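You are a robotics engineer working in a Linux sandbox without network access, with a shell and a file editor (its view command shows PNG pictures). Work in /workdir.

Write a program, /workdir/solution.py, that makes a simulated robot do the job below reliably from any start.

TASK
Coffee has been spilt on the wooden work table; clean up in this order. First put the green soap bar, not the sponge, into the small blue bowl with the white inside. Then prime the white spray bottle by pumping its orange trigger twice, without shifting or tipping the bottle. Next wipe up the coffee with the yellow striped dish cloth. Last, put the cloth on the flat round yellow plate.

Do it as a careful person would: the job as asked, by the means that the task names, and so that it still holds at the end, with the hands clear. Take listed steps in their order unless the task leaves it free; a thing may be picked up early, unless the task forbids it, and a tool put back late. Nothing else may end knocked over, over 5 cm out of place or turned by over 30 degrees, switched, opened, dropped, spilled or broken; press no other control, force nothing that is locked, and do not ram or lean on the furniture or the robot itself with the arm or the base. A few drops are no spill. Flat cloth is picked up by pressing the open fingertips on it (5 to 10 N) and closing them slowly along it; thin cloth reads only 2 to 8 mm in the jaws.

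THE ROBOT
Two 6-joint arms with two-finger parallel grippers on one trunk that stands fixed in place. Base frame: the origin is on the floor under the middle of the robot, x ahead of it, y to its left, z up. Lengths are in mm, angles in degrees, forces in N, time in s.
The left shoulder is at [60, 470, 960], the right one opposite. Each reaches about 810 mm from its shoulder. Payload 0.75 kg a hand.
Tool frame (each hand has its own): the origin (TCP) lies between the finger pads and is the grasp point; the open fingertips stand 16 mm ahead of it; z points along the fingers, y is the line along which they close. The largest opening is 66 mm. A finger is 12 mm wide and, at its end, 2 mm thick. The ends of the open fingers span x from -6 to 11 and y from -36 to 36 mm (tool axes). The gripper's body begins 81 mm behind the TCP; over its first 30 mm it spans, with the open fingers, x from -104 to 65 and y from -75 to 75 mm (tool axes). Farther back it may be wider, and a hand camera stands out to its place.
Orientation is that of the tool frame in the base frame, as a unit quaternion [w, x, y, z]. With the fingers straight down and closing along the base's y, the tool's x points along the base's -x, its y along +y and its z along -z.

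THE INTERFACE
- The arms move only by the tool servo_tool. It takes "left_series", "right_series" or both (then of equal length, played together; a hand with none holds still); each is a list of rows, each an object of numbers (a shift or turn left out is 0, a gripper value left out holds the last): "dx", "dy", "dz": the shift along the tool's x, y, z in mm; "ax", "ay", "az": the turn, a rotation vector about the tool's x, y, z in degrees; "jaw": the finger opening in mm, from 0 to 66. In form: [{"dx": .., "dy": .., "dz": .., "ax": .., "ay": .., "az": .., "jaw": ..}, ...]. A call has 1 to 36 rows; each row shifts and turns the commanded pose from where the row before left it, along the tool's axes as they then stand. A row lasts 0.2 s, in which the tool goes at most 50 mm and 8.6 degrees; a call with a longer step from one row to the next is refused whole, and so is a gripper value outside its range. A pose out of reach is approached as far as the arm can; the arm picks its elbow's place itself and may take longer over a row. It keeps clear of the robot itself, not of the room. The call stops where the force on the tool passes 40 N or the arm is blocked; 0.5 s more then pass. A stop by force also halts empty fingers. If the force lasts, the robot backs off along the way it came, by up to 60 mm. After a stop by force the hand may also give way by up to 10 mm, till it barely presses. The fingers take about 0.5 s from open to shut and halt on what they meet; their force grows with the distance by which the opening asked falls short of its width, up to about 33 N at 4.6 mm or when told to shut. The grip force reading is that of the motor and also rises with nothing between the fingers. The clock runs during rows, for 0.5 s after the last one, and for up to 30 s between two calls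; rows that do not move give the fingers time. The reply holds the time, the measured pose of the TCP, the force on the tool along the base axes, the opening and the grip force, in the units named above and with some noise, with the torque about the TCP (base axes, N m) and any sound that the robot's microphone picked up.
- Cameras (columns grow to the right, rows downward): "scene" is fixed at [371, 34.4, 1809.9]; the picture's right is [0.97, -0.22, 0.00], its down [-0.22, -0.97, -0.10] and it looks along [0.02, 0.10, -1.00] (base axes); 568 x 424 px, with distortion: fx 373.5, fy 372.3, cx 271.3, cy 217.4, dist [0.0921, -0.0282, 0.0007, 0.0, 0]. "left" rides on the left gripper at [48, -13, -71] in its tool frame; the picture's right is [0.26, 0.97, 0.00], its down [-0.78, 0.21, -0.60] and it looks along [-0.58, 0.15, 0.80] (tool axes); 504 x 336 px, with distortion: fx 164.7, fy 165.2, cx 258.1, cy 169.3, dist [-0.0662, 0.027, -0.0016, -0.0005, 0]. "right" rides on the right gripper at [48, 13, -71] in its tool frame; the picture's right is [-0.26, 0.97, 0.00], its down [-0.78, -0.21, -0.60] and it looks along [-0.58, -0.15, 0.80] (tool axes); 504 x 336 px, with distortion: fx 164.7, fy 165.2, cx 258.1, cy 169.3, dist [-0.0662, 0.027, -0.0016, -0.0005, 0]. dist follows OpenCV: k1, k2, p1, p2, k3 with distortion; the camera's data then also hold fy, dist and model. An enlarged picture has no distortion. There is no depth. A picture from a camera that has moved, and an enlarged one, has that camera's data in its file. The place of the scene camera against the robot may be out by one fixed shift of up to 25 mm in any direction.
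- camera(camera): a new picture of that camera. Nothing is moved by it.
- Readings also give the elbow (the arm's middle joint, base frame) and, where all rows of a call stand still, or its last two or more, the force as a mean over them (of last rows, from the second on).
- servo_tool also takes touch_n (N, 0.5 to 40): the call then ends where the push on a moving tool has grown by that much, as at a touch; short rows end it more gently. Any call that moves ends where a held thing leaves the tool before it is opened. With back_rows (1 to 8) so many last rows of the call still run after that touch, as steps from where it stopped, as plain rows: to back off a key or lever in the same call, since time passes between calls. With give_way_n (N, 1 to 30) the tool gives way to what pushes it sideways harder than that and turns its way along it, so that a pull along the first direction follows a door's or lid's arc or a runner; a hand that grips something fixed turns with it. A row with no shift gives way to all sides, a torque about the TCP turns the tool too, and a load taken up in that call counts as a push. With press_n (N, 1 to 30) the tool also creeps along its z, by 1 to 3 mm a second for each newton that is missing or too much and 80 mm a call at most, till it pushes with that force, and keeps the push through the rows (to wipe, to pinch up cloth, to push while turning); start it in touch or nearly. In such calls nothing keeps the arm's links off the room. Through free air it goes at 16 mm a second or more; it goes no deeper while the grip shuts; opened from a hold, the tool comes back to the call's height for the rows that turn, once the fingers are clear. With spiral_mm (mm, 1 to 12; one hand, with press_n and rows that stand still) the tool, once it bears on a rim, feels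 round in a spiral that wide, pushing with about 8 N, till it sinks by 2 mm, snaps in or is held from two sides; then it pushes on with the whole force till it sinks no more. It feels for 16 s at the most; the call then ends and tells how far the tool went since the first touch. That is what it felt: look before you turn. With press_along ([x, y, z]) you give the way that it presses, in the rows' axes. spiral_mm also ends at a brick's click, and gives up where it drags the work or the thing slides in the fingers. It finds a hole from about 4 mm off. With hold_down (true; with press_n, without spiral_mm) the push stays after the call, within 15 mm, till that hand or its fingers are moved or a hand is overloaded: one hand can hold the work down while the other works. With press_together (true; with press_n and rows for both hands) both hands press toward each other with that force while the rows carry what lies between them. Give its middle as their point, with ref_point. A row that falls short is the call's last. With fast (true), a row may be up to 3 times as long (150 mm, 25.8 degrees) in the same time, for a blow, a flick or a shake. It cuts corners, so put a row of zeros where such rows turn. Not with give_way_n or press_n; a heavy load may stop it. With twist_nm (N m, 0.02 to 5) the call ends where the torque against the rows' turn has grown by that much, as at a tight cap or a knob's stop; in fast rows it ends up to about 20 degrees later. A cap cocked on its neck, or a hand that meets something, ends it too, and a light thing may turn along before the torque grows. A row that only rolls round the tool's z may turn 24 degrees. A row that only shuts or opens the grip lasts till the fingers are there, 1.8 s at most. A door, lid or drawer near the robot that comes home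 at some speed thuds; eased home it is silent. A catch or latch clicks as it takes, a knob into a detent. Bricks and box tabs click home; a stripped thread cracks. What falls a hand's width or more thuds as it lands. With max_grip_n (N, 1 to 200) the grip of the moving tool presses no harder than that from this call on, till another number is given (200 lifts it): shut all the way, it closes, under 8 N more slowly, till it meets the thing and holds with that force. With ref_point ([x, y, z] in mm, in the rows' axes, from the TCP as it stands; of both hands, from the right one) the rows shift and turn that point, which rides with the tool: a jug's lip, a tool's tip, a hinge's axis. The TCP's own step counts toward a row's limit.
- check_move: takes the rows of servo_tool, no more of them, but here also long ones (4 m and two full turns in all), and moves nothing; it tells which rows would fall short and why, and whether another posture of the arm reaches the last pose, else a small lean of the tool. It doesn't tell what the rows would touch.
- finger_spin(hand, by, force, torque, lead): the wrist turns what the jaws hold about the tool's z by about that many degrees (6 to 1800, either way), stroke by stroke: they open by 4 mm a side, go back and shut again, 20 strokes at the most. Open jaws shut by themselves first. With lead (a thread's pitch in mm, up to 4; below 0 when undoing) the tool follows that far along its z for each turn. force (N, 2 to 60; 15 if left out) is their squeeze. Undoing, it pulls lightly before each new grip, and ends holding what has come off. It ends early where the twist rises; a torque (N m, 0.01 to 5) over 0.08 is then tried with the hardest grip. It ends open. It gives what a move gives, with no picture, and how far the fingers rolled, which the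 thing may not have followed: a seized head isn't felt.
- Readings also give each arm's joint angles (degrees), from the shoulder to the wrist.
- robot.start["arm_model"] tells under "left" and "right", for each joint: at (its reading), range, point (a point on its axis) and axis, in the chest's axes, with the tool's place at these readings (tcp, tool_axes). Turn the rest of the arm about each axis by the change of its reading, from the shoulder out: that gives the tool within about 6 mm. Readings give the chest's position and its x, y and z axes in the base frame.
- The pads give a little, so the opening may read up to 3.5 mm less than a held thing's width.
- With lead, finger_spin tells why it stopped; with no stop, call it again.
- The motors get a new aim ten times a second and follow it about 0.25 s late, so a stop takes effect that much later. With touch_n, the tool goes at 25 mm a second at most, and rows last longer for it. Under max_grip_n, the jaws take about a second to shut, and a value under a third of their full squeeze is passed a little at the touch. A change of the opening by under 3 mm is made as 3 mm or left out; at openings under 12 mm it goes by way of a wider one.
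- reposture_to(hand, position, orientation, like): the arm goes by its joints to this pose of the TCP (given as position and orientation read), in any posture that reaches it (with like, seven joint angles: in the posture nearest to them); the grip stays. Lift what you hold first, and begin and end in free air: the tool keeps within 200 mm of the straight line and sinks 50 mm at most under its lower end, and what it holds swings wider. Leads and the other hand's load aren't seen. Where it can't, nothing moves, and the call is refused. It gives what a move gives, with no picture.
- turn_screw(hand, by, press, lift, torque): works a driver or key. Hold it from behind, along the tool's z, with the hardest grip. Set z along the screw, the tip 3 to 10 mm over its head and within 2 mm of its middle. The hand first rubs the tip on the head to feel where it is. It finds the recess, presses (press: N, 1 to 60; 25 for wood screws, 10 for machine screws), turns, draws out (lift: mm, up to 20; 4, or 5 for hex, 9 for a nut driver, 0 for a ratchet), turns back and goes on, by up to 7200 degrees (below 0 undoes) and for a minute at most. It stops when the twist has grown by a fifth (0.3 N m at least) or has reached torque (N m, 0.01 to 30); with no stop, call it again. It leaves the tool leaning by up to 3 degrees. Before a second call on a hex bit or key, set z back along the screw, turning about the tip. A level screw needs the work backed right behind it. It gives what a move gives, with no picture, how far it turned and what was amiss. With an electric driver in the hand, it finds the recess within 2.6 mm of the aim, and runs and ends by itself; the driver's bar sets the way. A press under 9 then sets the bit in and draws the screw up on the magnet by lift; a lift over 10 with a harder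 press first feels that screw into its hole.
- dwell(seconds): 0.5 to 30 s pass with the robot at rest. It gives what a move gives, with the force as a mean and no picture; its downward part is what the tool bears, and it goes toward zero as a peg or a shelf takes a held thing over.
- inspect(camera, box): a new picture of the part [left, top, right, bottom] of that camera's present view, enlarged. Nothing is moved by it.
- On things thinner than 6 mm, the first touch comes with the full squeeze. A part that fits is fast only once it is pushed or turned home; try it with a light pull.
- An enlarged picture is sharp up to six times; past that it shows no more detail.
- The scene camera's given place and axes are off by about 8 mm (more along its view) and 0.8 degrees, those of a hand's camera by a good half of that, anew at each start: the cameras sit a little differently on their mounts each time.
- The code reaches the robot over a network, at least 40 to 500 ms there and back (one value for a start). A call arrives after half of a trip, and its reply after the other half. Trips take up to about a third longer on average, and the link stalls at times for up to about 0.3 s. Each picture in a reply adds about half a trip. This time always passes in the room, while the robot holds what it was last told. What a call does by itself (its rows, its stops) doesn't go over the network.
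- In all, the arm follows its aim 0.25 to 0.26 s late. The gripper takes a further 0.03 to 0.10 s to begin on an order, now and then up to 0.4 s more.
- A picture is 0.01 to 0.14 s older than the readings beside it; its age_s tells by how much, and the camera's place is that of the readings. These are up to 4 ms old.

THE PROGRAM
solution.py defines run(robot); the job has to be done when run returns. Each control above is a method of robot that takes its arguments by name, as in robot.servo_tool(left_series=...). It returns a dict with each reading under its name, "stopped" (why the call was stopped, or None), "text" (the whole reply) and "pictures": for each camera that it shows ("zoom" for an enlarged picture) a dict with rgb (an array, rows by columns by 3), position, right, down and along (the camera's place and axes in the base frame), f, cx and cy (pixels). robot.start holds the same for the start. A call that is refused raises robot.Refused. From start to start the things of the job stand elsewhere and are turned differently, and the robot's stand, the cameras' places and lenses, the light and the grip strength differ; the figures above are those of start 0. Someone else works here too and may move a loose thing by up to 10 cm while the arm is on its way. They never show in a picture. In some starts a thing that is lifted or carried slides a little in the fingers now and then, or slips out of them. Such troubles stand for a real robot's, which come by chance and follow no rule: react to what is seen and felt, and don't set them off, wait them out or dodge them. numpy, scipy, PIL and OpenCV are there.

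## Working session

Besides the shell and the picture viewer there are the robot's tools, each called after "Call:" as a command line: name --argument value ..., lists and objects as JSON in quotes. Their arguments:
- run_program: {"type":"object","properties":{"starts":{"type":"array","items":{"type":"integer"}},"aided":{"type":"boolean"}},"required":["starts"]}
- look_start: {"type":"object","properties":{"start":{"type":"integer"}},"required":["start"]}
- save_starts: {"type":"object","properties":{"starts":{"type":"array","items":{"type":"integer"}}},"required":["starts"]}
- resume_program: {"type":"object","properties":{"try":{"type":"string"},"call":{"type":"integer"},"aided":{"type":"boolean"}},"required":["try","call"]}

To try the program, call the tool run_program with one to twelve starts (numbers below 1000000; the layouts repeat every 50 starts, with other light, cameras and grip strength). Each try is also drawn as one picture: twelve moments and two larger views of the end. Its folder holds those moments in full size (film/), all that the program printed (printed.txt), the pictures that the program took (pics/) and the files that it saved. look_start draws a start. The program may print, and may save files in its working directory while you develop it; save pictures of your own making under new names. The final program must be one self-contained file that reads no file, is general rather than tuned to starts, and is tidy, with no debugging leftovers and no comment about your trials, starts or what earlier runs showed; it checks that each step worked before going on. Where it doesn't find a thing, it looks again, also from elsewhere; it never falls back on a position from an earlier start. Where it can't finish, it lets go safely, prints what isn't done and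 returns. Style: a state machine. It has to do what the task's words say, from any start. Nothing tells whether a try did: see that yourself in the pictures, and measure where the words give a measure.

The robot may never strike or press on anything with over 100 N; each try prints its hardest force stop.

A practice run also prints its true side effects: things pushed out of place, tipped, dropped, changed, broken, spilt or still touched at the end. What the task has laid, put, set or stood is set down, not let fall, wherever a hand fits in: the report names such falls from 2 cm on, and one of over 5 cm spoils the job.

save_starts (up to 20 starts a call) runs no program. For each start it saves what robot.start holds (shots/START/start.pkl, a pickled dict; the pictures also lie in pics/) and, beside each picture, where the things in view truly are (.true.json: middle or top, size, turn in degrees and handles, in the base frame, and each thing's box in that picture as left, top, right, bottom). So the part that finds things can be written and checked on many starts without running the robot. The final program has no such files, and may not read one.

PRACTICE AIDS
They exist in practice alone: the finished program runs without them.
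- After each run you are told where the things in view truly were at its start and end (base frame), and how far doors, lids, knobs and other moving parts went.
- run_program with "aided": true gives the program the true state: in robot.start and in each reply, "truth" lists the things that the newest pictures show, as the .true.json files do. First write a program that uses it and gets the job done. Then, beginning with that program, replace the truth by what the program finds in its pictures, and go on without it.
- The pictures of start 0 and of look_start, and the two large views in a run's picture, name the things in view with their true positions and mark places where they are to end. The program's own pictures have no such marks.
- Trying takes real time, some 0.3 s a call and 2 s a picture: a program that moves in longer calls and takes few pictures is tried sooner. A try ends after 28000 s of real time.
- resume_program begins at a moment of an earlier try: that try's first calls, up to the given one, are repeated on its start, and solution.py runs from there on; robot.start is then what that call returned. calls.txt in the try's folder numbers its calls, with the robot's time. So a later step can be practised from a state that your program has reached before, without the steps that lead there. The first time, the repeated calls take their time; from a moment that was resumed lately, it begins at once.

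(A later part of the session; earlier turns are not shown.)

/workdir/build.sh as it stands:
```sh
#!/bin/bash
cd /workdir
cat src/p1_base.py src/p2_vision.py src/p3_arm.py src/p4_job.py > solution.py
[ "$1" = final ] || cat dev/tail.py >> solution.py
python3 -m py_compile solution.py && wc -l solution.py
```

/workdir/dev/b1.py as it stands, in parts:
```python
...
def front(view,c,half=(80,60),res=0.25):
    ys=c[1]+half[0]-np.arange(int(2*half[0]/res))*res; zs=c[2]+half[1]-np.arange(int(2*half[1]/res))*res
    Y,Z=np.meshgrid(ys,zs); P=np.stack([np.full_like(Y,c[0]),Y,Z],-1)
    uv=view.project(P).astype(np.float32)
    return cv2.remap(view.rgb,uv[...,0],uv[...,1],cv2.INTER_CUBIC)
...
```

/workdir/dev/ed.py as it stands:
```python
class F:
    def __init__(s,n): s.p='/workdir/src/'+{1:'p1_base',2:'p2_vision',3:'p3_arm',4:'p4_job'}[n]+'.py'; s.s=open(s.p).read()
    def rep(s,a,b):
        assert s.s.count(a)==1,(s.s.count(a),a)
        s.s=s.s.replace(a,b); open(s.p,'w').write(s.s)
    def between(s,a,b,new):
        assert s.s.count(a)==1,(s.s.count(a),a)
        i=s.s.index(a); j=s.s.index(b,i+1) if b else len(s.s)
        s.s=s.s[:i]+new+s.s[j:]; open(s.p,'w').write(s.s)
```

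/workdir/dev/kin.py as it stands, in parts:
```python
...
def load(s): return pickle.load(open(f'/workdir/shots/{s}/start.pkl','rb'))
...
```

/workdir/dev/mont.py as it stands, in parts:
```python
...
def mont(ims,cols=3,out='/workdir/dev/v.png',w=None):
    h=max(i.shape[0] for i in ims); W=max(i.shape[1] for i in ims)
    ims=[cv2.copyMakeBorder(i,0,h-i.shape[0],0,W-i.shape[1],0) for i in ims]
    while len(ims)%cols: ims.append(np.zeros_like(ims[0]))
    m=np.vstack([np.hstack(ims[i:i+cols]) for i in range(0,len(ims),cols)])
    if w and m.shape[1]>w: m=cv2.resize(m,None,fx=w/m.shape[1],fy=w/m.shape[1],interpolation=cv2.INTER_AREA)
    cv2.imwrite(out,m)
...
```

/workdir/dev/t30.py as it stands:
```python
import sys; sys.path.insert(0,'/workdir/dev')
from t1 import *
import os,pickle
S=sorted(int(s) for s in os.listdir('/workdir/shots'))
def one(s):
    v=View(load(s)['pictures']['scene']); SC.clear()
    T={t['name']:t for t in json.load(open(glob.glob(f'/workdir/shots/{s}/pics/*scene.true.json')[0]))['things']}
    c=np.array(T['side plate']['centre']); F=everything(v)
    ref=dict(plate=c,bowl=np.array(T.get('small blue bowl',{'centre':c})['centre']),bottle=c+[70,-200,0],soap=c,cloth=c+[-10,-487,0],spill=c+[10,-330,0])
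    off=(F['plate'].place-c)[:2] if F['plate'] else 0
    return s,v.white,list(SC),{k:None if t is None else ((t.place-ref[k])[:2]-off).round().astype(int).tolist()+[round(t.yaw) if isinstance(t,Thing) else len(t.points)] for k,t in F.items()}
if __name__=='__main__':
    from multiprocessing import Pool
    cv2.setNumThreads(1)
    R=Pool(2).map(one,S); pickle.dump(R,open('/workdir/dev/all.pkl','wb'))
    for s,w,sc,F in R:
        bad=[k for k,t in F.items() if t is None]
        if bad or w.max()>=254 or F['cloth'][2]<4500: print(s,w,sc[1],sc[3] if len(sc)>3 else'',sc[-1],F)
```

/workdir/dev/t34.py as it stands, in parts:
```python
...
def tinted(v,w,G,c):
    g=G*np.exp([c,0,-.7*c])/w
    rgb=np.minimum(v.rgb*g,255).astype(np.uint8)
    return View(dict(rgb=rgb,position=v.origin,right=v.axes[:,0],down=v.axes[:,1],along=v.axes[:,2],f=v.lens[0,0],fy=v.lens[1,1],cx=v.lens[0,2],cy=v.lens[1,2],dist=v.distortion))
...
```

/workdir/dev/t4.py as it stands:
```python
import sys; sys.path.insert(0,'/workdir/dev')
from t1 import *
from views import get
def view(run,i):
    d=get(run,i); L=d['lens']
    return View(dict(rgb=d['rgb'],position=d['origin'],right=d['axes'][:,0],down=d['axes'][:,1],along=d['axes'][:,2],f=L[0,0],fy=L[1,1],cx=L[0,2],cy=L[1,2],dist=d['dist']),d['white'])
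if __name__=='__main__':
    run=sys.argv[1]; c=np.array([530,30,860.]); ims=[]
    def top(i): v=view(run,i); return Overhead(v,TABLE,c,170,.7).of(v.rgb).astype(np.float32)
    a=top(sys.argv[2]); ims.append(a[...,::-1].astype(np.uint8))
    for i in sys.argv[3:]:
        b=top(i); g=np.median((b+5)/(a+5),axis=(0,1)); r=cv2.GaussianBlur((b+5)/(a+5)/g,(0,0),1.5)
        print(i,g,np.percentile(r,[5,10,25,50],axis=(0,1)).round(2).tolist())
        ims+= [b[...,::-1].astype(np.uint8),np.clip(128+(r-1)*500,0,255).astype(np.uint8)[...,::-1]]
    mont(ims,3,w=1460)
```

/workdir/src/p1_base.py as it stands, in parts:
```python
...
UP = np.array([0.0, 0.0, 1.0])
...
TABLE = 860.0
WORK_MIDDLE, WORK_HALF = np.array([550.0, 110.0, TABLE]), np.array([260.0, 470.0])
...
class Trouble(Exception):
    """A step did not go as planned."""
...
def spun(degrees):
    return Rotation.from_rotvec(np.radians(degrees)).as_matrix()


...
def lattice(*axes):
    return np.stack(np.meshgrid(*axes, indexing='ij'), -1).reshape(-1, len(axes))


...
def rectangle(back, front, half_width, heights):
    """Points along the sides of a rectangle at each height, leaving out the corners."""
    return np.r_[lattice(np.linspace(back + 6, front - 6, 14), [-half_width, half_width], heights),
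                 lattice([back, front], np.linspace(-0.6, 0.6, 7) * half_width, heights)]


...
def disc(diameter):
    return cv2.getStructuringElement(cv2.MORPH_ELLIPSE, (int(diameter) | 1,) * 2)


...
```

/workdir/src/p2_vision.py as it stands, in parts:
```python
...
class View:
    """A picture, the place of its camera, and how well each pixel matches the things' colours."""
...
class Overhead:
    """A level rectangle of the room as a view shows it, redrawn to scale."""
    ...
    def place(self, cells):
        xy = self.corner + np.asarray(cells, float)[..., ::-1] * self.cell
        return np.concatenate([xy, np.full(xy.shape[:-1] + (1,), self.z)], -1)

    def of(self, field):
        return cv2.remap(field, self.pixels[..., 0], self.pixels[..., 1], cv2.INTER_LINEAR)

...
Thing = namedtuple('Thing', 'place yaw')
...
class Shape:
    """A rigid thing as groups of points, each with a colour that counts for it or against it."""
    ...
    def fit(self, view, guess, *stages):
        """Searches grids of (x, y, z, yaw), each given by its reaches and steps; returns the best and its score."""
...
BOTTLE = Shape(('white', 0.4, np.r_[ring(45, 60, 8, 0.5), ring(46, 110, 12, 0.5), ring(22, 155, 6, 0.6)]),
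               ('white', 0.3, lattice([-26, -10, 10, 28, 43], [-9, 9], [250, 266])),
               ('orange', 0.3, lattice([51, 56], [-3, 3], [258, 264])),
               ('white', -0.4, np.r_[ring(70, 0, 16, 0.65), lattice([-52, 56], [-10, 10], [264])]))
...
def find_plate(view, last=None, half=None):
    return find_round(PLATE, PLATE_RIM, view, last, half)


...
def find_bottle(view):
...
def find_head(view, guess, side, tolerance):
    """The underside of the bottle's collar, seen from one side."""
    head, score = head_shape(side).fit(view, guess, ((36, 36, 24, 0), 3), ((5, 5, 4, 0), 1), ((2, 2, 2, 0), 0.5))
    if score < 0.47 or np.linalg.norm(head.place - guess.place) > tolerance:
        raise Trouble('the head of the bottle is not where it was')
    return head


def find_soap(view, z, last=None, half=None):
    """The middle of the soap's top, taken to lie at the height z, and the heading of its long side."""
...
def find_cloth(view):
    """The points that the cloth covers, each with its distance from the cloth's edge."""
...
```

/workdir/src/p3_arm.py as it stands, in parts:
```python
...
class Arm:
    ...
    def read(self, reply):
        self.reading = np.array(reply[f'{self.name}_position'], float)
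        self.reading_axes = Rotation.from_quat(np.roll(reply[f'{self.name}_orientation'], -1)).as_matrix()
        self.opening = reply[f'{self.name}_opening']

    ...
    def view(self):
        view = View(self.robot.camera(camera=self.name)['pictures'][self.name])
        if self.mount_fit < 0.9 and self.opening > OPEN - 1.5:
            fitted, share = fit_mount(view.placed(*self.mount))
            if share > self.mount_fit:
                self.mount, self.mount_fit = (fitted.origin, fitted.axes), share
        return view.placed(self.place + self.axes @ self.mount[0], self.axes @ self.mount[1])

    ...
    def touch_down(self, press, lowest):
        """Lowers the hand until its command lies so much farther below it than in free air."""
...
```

View /workdir/dev/v.png

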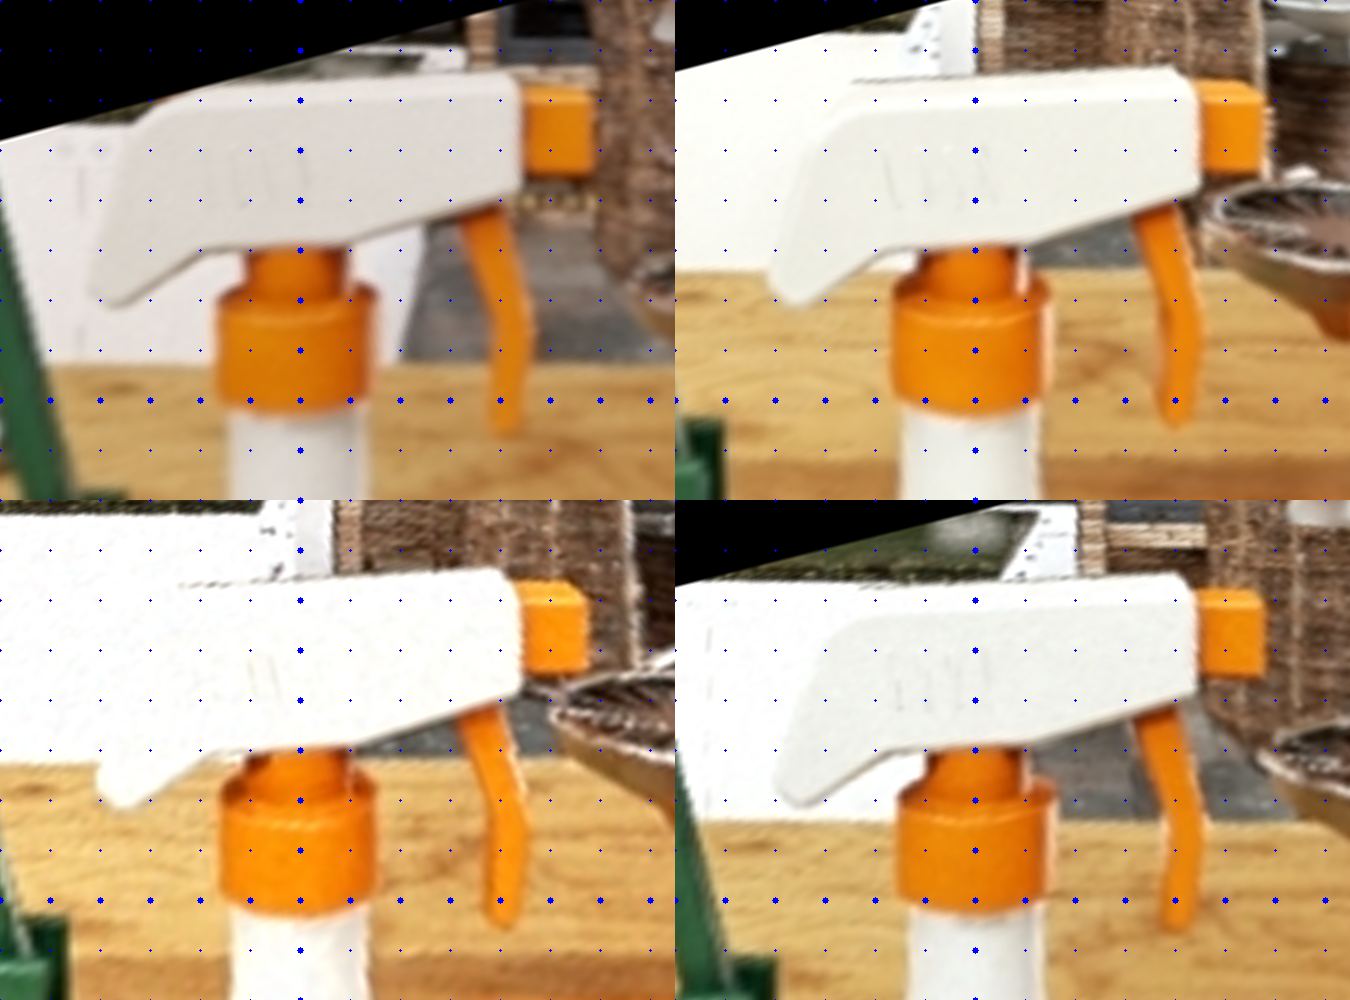

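```bash
cd /workdir && cp -r src src_bak_$(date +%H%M) && python3 - <<'E'
import sys; sys.path.insert(0,'dev')
from ed import F
f=F(2)
f.rep('''CROWN = Shape(('white', 1, rectangle(-18, 41, 10, [269])), ('white', -1, rectangle(-22, 47, 15, [269])))
''','')
f.rep('''PLATE = Shape(''','''def crown_shape(view, bottle):
    """The outline of the bottle's white head as this view shows it, with the orange nozzle in front."""
    eye, plane = (view.origin - bottle.place) @ spun(bottle.yaw * UP), 260
    mask = np.zeros((300, 300), np.uint8)
    for profile in ([(44, 251), (44, 270), (-20, 266), (-32, 261), (-38, 240), (8, 240)],
                    [(-38, 241), (-41, 230), (-37, 228), (-20, 240)]):
        corners = np.array([(x, y, z) for x, z in profile for y in (-12.5, 12.5)]) - eye
        flat = eye[:2] + corners[:, :2] * (plane - eye[2]) / corners[:, 2:]
        cv2.fillConvexPoly(mask, cv2.convexHull(np.int32(flat[:, ::-1] + 150.5)), 1)
    inside, outside = (np.insert(np.argwhere(band)[::5] - 150.0, 2, plane, axis=1)
                       for band in (mask > cv2.erode(mask, disc(7)), cv2.dilate(mask, disc(7)) > mask))
    return Shape(('white', 1, inside), ('white', -1, outside), ('orange', 0.1, lattice([50, 55], [-3, 3], [262])))


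PLATE = Shape(''')
f.between('''def find_bottle(view):''','''def find_head(''','''def find_bottle(view):
    stages = ((*WORK_HALF, 0, 0), 10), ((12, 12, 0, 12), (3, 3, 1, 6))
    fits = [BOTTLE.fit(view, Thing(WORK_MIDDLE, yaw), *stages) for yaw in range(10, 360, 20)]
    bottle, score = max(fits, key=lambda fit: fit[1])
    if score < 0.65:
        return None
    for stage in ((36, 36, 0, 30), (3, 3, 1, 6)), ((4, 4, 0, 8), (1, 1, 1, 2)), ((1, 1, 0, 2), (0.5, 0.5, 1, 0.5)):
        bottle = crown_shape(view, bottle).fit(view, bottle, stage)[0]
    return bottle


''')
f.rep("np.maximum(red, green).clip(0.93))","np.maximum(red, green).clip(0.9))")
E
cp dev/all.pkl dev/all_old.pkl; time python3 dev/t30.py > dev/t30.txt; python3 - <<'E'
import pickle,numpy as np
np.set_printoptions(precision=1,suppress=True,linewidth=170)
for n in ('all_old','all'):
    R=pickle.load(open(f'/workdir/dev/{n}.pkl','rb'))
    B=np.array([F['bottle'] for s,w,sc,F in R if F['bottle']]); print(len(B),*[np.percentile(B[:,j],[0,2,10,50,90,98,100]) for j in range(3)], B.std(0))
    print([(s,k) for s,w,sc,F in R for k in F if F[k] is None])
O=pickle.load(open('/workdir/dev/all_old.pkl','rb'))
for a,b in zip(O,R):
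    for k in ('plate','bowl','soap','cloth','spill'):
        if a[3][k] and b[3][k] and np.abs(np.array(a[3][k][:2])-b[3][k][:2]).max()>4: print(a[0],b[1],k,a[3][k],b[3][k])
print(np.percentile([sc[24] for s,w,sc,F in R],[0,2,10,50,100])*100, np.percentile([max(sc[4:22]) for s,w,sc,F in R],[0,2,10,50,100])*100, R[0][2])
E
```

```text
180 [-12.   -8.4  -5.    0.    6.    8.   12. ] [-18.  -10.   -7.   -2.    3.1   6.4  13. ] [266.  268.  269.  271.  273.  277.4 281. ] [3.9 4.3 2.1]
[(51, 'cloth')]
180 [-6. -4. -1.  2.  7.  9. 13.] [-16.   -9.4  -7.   -4.    1.    3.4   4. ] [266. 268. 270. 271. 272. 274. 274.] [3.2 3.2 1.4]
[]
28 [277.  264.2 251. ] soap [0, -6, 95] [-1, 10, 91]
real	2m14.661s
user	4m14.411s
sys	0m3.873s
Traceback (most recent call last):
  File "<stdin>", line 11, in <module>
IndexError: list index out of range
```

```bash
cd /workdir && timeout 575 python3 dev/t34.py bottle cloth head soap | cut -c1-200
```

```text
          (235, 0)       (275, 0)       (265, 0.13)    (255, -0.17)   (190, 0.13)    (280, 0.06)    (275, -0.08)  
S bottle   0/19   1.4     0/19   2.1     0/19   3.5     0/19   3.6     0/19   0.0     0/19   2.5     0/19   4.1    
S cloth    0/19   0.3     0/19   1.0     0/19   6.4     0/19   1.5     0/19   0.2     0/19  14.0     0/19   1.1    
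S soap     0/19   0.6     0/19   1.5     0/19   0.7     8/19  18.4     0/19   0.5     0/19  14.9     0/19  14.0    
E cloth    0/19   2.0     0/19  11.2     0/19   6.9     0/19  17.7     0/19   4.1     0/19   6.5     0/19  10.3    
E soap     0/19   1.3     0/19  16.1     0/19  18.6     5/19  19.2     0/19   0.7     2/19  16.6     0/19  16.9    
H soap     0/37   0.5     0/37   2.5     1/37  12.0     0/37   3.4     0/37   2.5     0/37   8.5     0/37   8.1    
H head     0/30   0.7     0/30   1.2     0/30   2.8     0/30   1.6     0/30   1.6     0/30   2.8     0/30   2.1    
S soap [((255, -0.17), '76', 1, 999), ((255, -0.17), '77', 1, 999), ((255, -0.17), '81', 1, 999), ((255, -0.17), '54', 1, 999), ((255, -0.17), '55', 1, 999), ((255, -0.17), '58', 1, 999)]
E soap [((255, -0.17), '13', 29, 9), ((255, -0.17), '16', 24, 17), ((255, -0.17), '20', 24, 999), ((275, -0.08), '73', 24, 17), ((255, -0.17), '76', 24, 999), ((255, -0.17), '77', 24, 999)]
H soap [((265, 0.13), '13', 5, 999), ((265, 0.13), '16', 5, 8), ((265, 0.13), '20', 5, 7), ((265, 0.13), '73', 5, 8), ((275, -0.08), '74', 2, 7), ((265, 0.13), '76', 5, 8)]
E cloth []
S cloth []
H head []
H peak []
```

```bash
cd /workdir && cat > dev/t40.py <<'E'
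import sys; sys.path.insert(0,'/workdir/dev')
from t34 import *
ims=[]
for d in sorted(glob.glob('/workdir/runs/02[3789]*')+glob.glob('/workdir/runs/03*')):
    run=d.split('/')[-1]; v0=view(run,1)
    if v0.white.max()<251: continue
    v=tinted(v0,np.ones(3),1,0); SC.clear(); a=find_soap(v0,900); sa=SC[-1]; b=find_soap(v,900); p=find_plate(v); c=find_cloth(v)
    print(run,v0.white,v.white,(a.place-p.place)[:2],sa,(b.place-p.place)[:2],SC[-2],len(c.points))
    top=Overhead(v,900,p.place,70,.7); ims+=[top.of(v.rgb)[...,::-1].copy()]+[cv2.cvtColor((top.of(u.colours['soap'])*255).astype(np.uint8),cv2.COLOR_GRAY2BGR) for u in(v0,v)]
mont(ims,9,w=1500)
E
python3 dev/t40.py
```

```text
023_start18 [255. 255. 253.] [255.  256.1 252. ] [2. 0.] 0.33 [2. 0.] 0.35 5269
023_start28 [255. 255. 254.] [286.5 273.  254. ] [-1.5 -2.5] 0.21 [ 0.4 -0.7] 0.36 5959
027_start10 [251. 242. 235.] [251. 242. 235.] [ 1.4 -1.1] 0.42 [ 1.4 -1.1] 0.42 6016
027_start14 [252. 242. 228.] [252. 242. 229.] [1.  0.5] 0.4 [1.  0.5] 0.39 5829
027_start2 [255. 254. 244.] [255.  256.1 244. ] [ 1.8 -1.4] 0.33 [ 2.2 -1. ] 0.35 5824
027_start8 [254. 247. 240.] [254. 247. 240.] [ 0.7 -1.1] 0.41 [ 0.7 -1.1] 0.41 5989
028_start2 [255. 254. 244.] [255.  256.1 244. ] [ 1.8 -1.4] 0.33 [ 2.2 -1. ] 0.35 5825
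028_start72 [254. 250. 239.] [254. 249. 237.] [0.3 0.4] 0.37 [0.3 0.4] 0.37 5850
029_start22 [255. 247. 236.] [255. 247. 235.] [1.5 0.5] 0.37 [1.5 0.5] 0.37 5005
030_start22 [255. 247. 236.] [255. 247. 235.] [1.5 0.5] 0.37 [1.5 0.5] 0.37 5003
031_start51 [255. 255. 254.] [289.5 263.1 254. ] [-0.5  1. ] 0.34 [ 0.5 -1. ] 0.36 5901
031_start61 [255. 255. 255.] [255.  258.7 255. ] [1.  0.5] 0.51 [1.  0.5] 0.53 5654
031_start87 [253. 244. 231.] [252. 242. 230.] [-0.4  0.4] 0.38 [-0.6  0.2] 0.37 5846
```

View /workdir/dev/v.png

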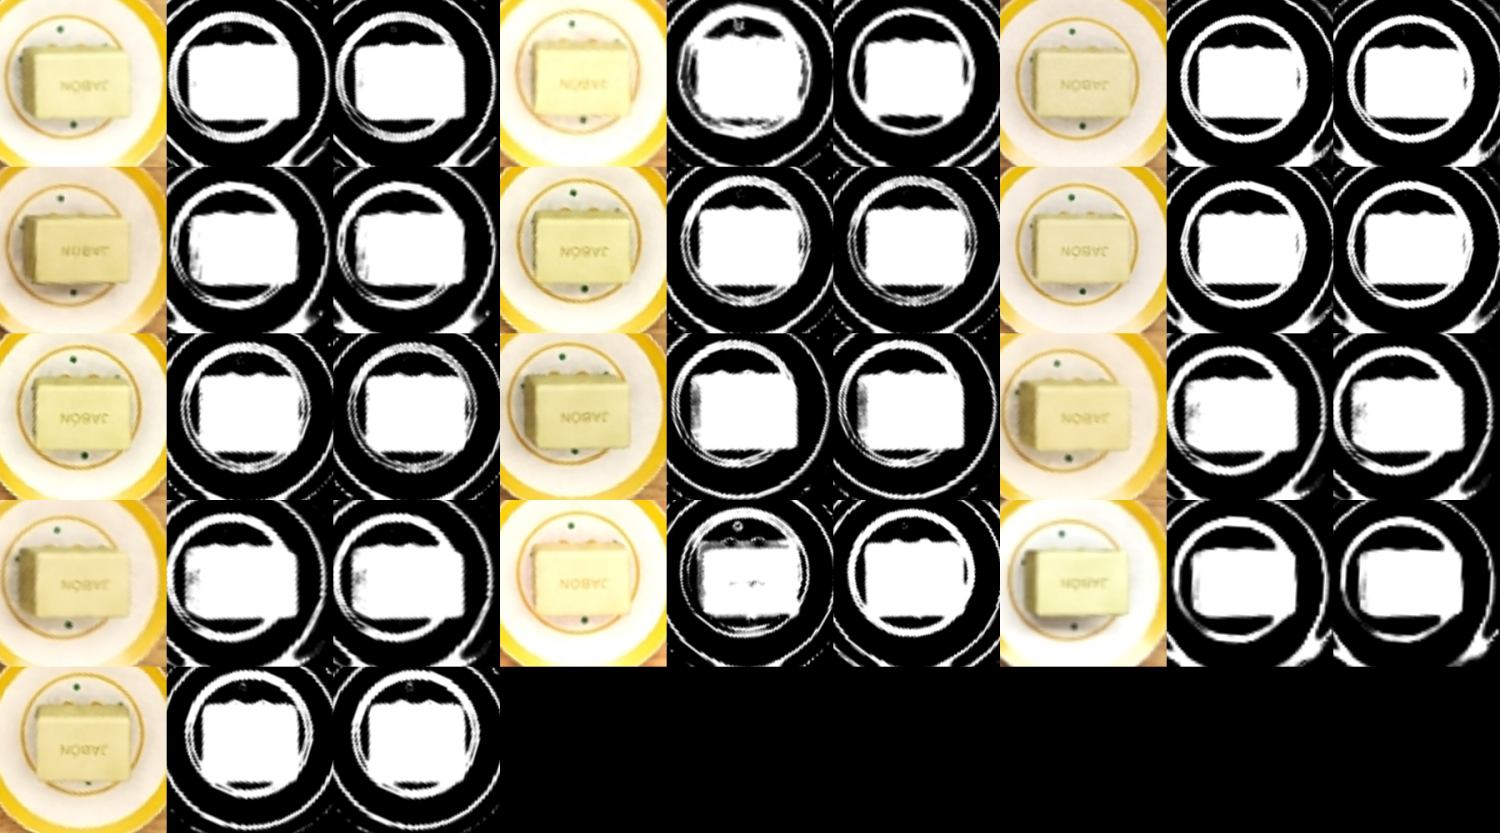

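```bash
cd /workdir && python3 - <<'E'
import re,glob,numpy as np
for d in sorted(glob.glob('runs/02[3789]*')+glob.glob('runs/03*')):
    L=open(d+'/log.txt').read().split('\n'); out=[]
    for i,l in enumerate(L):
        if 'put_soap/travel/move' in l and 'STOP' not in l and 'truth' in L[i+1] and 'soap' in L[i+1]:
            m=re.search(r'soap bar=\[(\S+), (\S+), (\S+)\]/(\S+)/(\S+)',L[i+1])
            if m: out.append(f"{float(m.group(3))-16-921:.0f}/{m.group(5)}")
    sl=[re.search(r'l (\S+) P=\[ ?(\S+) +(\S+) +(\S+?)\]',l).groups() for l in L if 'left the tool' in l and 'soap' in l]
    print(d[5:].replace('_start',':'),*out,*[f'SLIP {s[0][:8]} z={s[3]}' for s in sl],end=' | ')
E
echo; grep -v "truth\|bottle \[" runs/031_start59/log.txt | grep "take_cloth" | cut -c1-150 | head -40
```

```text
023:18 33/4 | 023:25 38/3 SLIP take_soa z=926.7 | 023:28 34/0 | 023:32 32/0 | 023:33 14/3 | 023:5 19/3 | 027:10 33/4 | 027:13 37/3 | 027:14 37/1 | 027:16 38/3 | 027:19 20/0 | 027:2 | 027:20 26/3 | 027:21 36/1 | 027:3 35/2 | 027:6 38/2 SLIP put_soap z=966.5 | 027:7 19/2 | 027:8 35/3 SLIP put_soap z=972.6 | 028:13 33/7 SLIP take_soa z=933.6 | 028:16 38/4 | 028:2 15/2 | 028:20 26/4 | 028:72 27/4 | 028:73 37/5 | 028:74 30/2 | 028:76 36/3 | 028:77 28/2 | 028:79 36/1 | 028:80 35/0 | 028:81 28/2 | 029:22 | 029:24 | 029:26 25/4 | 
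 107.0 #69 r take_cloth/travel/move P=[ 449.  -244.1  986.1] e=[-3.5 -0.1  3. ] F=[-12.  -9.  -2.] q=[ 36   6 100 -17  55  43] j=66.0 
 109.7 #71 r take_cloth/trim P=[ 474.8 -246.3  936.4] e=[-2.3 -2.4  1.6] F=[-12. -10.  -0.] q=[ 39  16  98 -25  46  48] j=66.0 
 111.8 #73 r take_cloth/trim P=[ 482.2 -241.4  915.9] e=[-4.2  0.1  2.4] F=[-12.  -9.   1.] q=[ 39  18  98 -24  43  48] j=66.0 
 113.7 #75 r take_cloth/trim P=[ 489.9 -245.   904.1] e=[-3.6 -0.8  2.3] F=[-14.  -9.   0.] q=[ 38  20  98 -24  42  47] j=66.0 
 115.6 #78 r take_cloth/trim P=[ 500.2 -243.9  893.2] e=[-4.4 -0.7  2.6] F=[-12.  -8.   2.] q=[ 36  21  98 -23  39  47] j=66.0 
 116.6 #79 r take_cloth/touch_down/move_by P=[ 500.7 -243.   889.2] e=[-3.9  0.2  1.6] F=[-12. -10.   1.] q=[ 36  22  98 -23  38  47] j=66.0 
 117.6 #80 r take_cloth/touch_down/move_by P=[ 501.8 -242.2  887.1] e=[-2.8  1.   2.5] F=[-8. -6.  3.] q=[ 36  22  98 -23  38  47] j=66.0 
 118.6 #81 r take_cloth/touch_down/move_by P=[ 502.9 -241.3  885.8] e=[-1.7  1.9  4.2] F=[-6. -5.  4.] q=[ 36  22  98 -23  37  47] j=66.0 
 119.5 #82 r take_cloth/touch_down/move_by P=[ 504.  -240.8  883.8] e=[-0.6  2.4  5.2] F=[-1. -1.  4.] q=[ 36  23  98 -24  37  48] j=66.0 
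 120.5 #83 r take_cloth/touch_down/move_by P=[ 504.7 -240.3  882.4] e=[0.1 2.9 6.8] F=[-0.  1.  6.] q=[ 36  23  98 -24  37  48] j=66.0 
 121.5 #84 r take_cloth/touch_down/move_by P=[ 505.4 -240.3  882. ] e=[0.8 2.9 9.4] F=[-6. -4.  8.] q=[ 36  23  98 -24  36  48] j=66.0 
 122.4 #85 r take_cloth/touch_down/move_by P=[ 506.7 -239.4  881.8] e=[ 2.1  3.8 12.2] F=[-4. -2. 10.] q=[ 36  23  98 -25  36  48] j=66.0 
 123.4 #86 r take_cloth/touch_down/move_by P=[ 508.5 -238.   882.2] e=[ 3.9  5.2 15.6] F=[ 1.  2. 13.] q=[ 36  23  98 -25  35  48] j=66.0 
 130.2 #87 r take_cloth/set_jaw P=[ 508.4 -237.2  880.4] e=[ 3.8  6.  13.8] F=[0. 2. 9.] q=[ 36  23  98 -25  35  49] j=0.0 
 131.6 #88 r take_cloth/set_jaw P=[ 508.5 -237.2  880.4] e=[ 3.9  6.  13.8] F=[ 0.  1. 10.] q=[ 36  23  98 -25  35  49] j=0.0 
 144.0 #94 r take_cloth/travel/move P=[ 446.  -243.6  984.9] e=[-4.4  0.4  1.8] F=[-11. -10.  -2.] q=[ 41   7  99 -20  52  45] j=66.0 
 146.7 #96 r take_cloth/trim P=[ 472.3 -245.6  938. ] e=[-3.7 -1.2  2. ] F=[-11.  -7.   0.] q=[ 39  15  99 -23  46  47] j=66.0 
 148.8 #98 r take_cloth/trim P=[ 483.2 -243.4  913.6] e=[-2.7 -0.5  0.5] F=[-13.  -9.  -0.] q=[ 39  19  98 -25  44  49] j=66.0 
 150.6 #100 r take_cloth/trim P=[ 487.9 -242.2  905.7] e=[-2.   1.2  2. ] F=[-10.  -8.   1.] q=[ 38  20  98 -25  42  48] j=66.0 
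 152.1 #103 r take_cloth/trim P=[ 497.9 -243.6  892. ] e=[-3.2  1.6  1.2] F=[-13.  -9.   1.] q=[ 37  22  97 -25  40  48] j=66.0 
 153.1 #104 r take_cloth/touch_down/move_by P=[ 498.9 -242.8  891.4] e=[-2.2  2.4  3.6] F=[-7. -5.  3.] q=[ 37  22  97 -25  40  48] j=66.0 
 154.1 #105 r take_cloth/touch_down/move_by P=[ 500.4 -242.8  889.7] e=[-0.7  2.4  4.9] F=[-2. -1.  4.] q=[ 37  23  97 -25  40  48] j=66.0 
 155.0 #106 r take_cloth/touch_down/move_by P=[ 501.5 -242.1  887.6] e=[0.4 3.1 5.8] F=[0. 1. 6.] q=[ 37  23  97 -25  39  48] j=66.0 
 156.0 #107 r take_cloth/touch_down/move_by P=[ 502.  -241.6  885.6] e=[0.9 3.6 6.8] F=[2. 2. 6.] q=[ 37  23  97 -26  39  49] j=66.0 
 157.0 #108 r take_cloth/touch_down/move_by P=[ 502.7 -241.2  884.2] e=[1.6 4.  8.4] F=[2. 3. 8.] q=[ 37  24  97 -26  38  49] j=66.0 
 158.0 #109 r take_cloth/touch_down/move_by P=[ 503.8 -240.7  884. ] e=[ 2.7  4.5 11.2] F=[ 1.  3. 10.] q=[ 37  24  97 -26  38  49] j=66.0 
 158.9 #110 r take_cloth/touch_down/move_by P=[ 504.7 -240.3  884. ] e=[ 3.6  4.9 14.2] F=[ 2.  4. 13.] q=[ 37  24  97 -27  37  50] j=66.0 
 159.9 #111 r take_cloth/touch_down/move_by P=[ 505.8 -239.9  883.9] e=[ 4.7  5.3 17.1] F=[ 4.  6. 15.] q=[ 37  24  97 -27  37  50] j=66.0 
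 160.9 #112 r take_cloth/touch_down/move_by P=[ 506.2 -239.7  883.9] e=[ 5.1  5.5 20.1] F=[ 2.  3. 17.] q=[ 37  24  97 -27  37  50] j=66.0 
 178.4 #113 r take_cloth/set_jaw P=[ 507.7 -240.3  883.7] e=[ 6.6  4.9 19.9] F=[ 1.  0. 14.] q=[ 37  24  97 -28  36  51] j=8.4 
 179.8 #114 r take_cloth/set_jaw P=[ 507.6 -240.3  883.7] e=[ 6.5  4.9 19.9] F=[ 1.  0. 14.] q=[ 37  24  97 -28  36  51] j=8.4 Traceback (most recent call last):
  File "<stdin>", line 8, in <module>
AttributeError: 'NoneType' object has no attribute 'groups'
```

```bash
cd /workdir && grep -l "cloth is not in" runs/02[3-9]*/printed.txt runs/03*/printed.txt; python3 - <<'E'
import sys; sys.path.insert(0,'dev')
from ed import F
f=F(4)
f.rep("self.pumps, self.round_neck = 0, False","self.pumps, self.empty_pinches, self.round_neck = 0, 0, False")
f.rep("arm.touch_down(12, place[2] - 25)","arm.touch_down(min(12 + 3 * self.empty_pinches, 20), place[2] - 25)")
f.rep("""        if arm.opening < 1:
            raise Trouble('the cloth is not in the fingers')""","""        if arm.opening < 1:
            self.empty_pinches += 1
            raise Trouble('the cloth is not in the fingers')""")
E
./build.sh; python3 - <<'E'
import sys; sys.path.insert(0,'/workdir/dev')
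from t1 import *
import os
O=[]
for s in sorted(int(s) for s in os.listdir('/workdir/shots')):
    P=load(s)['pictures']
    for c in ('left','right','scene'):
        v=View(P[c]); p=Overhead(v,TABLE,WORK_MIDDLE,WORK_HALF,4.).of(v.rgb).reshape(-1,3).astype(float); p=p[p[:,0]>90]; w=np.median(p,0)
        g=cv2.cvtColor(v.rgb,cv2.COLOR_RGB2GRAY).astype(np.float32)
        noise=np.median(np.abs(g-cv2.medianBlur(g,3))); sharp=np.percentile(np.abs(cv2.Laplacian(cv2.GaussianBlur(g,(0,0),.6),cv2.CV_32F)),99)/w[1]
        O.append((c,s,w[1],np.log(w[0]/w[2]),np.mean(np.abs(g-cv2.medianBlur(g,3)).clip(0,4)),sharp))
for c in ('left','right','scene'):
    for j,n in ((2,'bright'),(3,'cast'),(4,'noise'),(5,'sharp')):
        S=sorted([o for o in O if o[0]==c],key=lambda o:o[j]); print(c,n,[(o[1],round(float(o[j]),2)) for o in S[:3]],round(float(S[90][j]),2),[(o[1],round(float(o[j]),2)) for o in S[-3:]])
E
```

```text
runs/031_start59/printed.txt
1130 solution.py
left bright [(154, 97.0), (187, 104.0), (186, 106.0)] 140.0 [(217, 173.0), (179, 181.0), (37, 186.5)]
left cast [(186, 0.52), (101, 0.61), (37, 0.62)] 0.82 [(154, 0.99), (33, 1.0), (177, 1.04)]
left noise [(19, 0.55), (184, 0.59), (133, 0.59)] 1.14 [(208, 1.65), (234, 1.66), (237, 1.67)]
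left sharp [(225, 0.15), (170, 0.15), (36, 0.16)] 0.32 [(32, 0.53), (237, 0.55), (52, 0.56)]
right bright [(234, 97.0), (14, 103.0), (32, 108.0)] 122.0 [(209, 152.0), (214, 161.0), (217, 169.0)]
right cast [(133, 0.74), (4, 0.77), (56, 0.78)] 0.87 [(129, 1.09), (228, 1.16), (189, 1.17)]
right noise [(9, 0.48), (230, 0.49), (1, 0.52)] 1.01 [(8, 1.54), (168, 1.55), (233, 1.57)]
right sharp [(123, 0.17), (10, 0.17), (18, 0.17)] 0.16 [(138, 0.5), (200, 0.53), (166, 0.55)]
scene bright [(176, 105.0), (213, 106.0), (113, 108.0)] 134.0 [(18, 159.0), (124, 164.0), (131, 165.0)]
scene cast [(17, 0.55), (225, 0.64), (101, 0.65)] 0.86 [(108, 1.08), (104, 1.08), (12, 1.11)]
scene noise [(223, 0.69), (227, 0.77), (235, 0.78)] 1.2 [(133, 1.67), (17, 1.68), (239, 1.72)]
scene sharp [(131, 0.22), (101, 0.23), (182, 0.23)] 0.36 [(161, 0.48), (211, 0.48), (68, 0.49)]
numpy/_core/fromnumeric.py:3860: RuntimeWarning: Mean of empty slice.
  return _methods._mean(a, axis=axis, dtype=dtype,
numpy/_core/_methods.py:136: RuntimeWarning: invalid value encountered in divide
  ret = um.true_divide(
```

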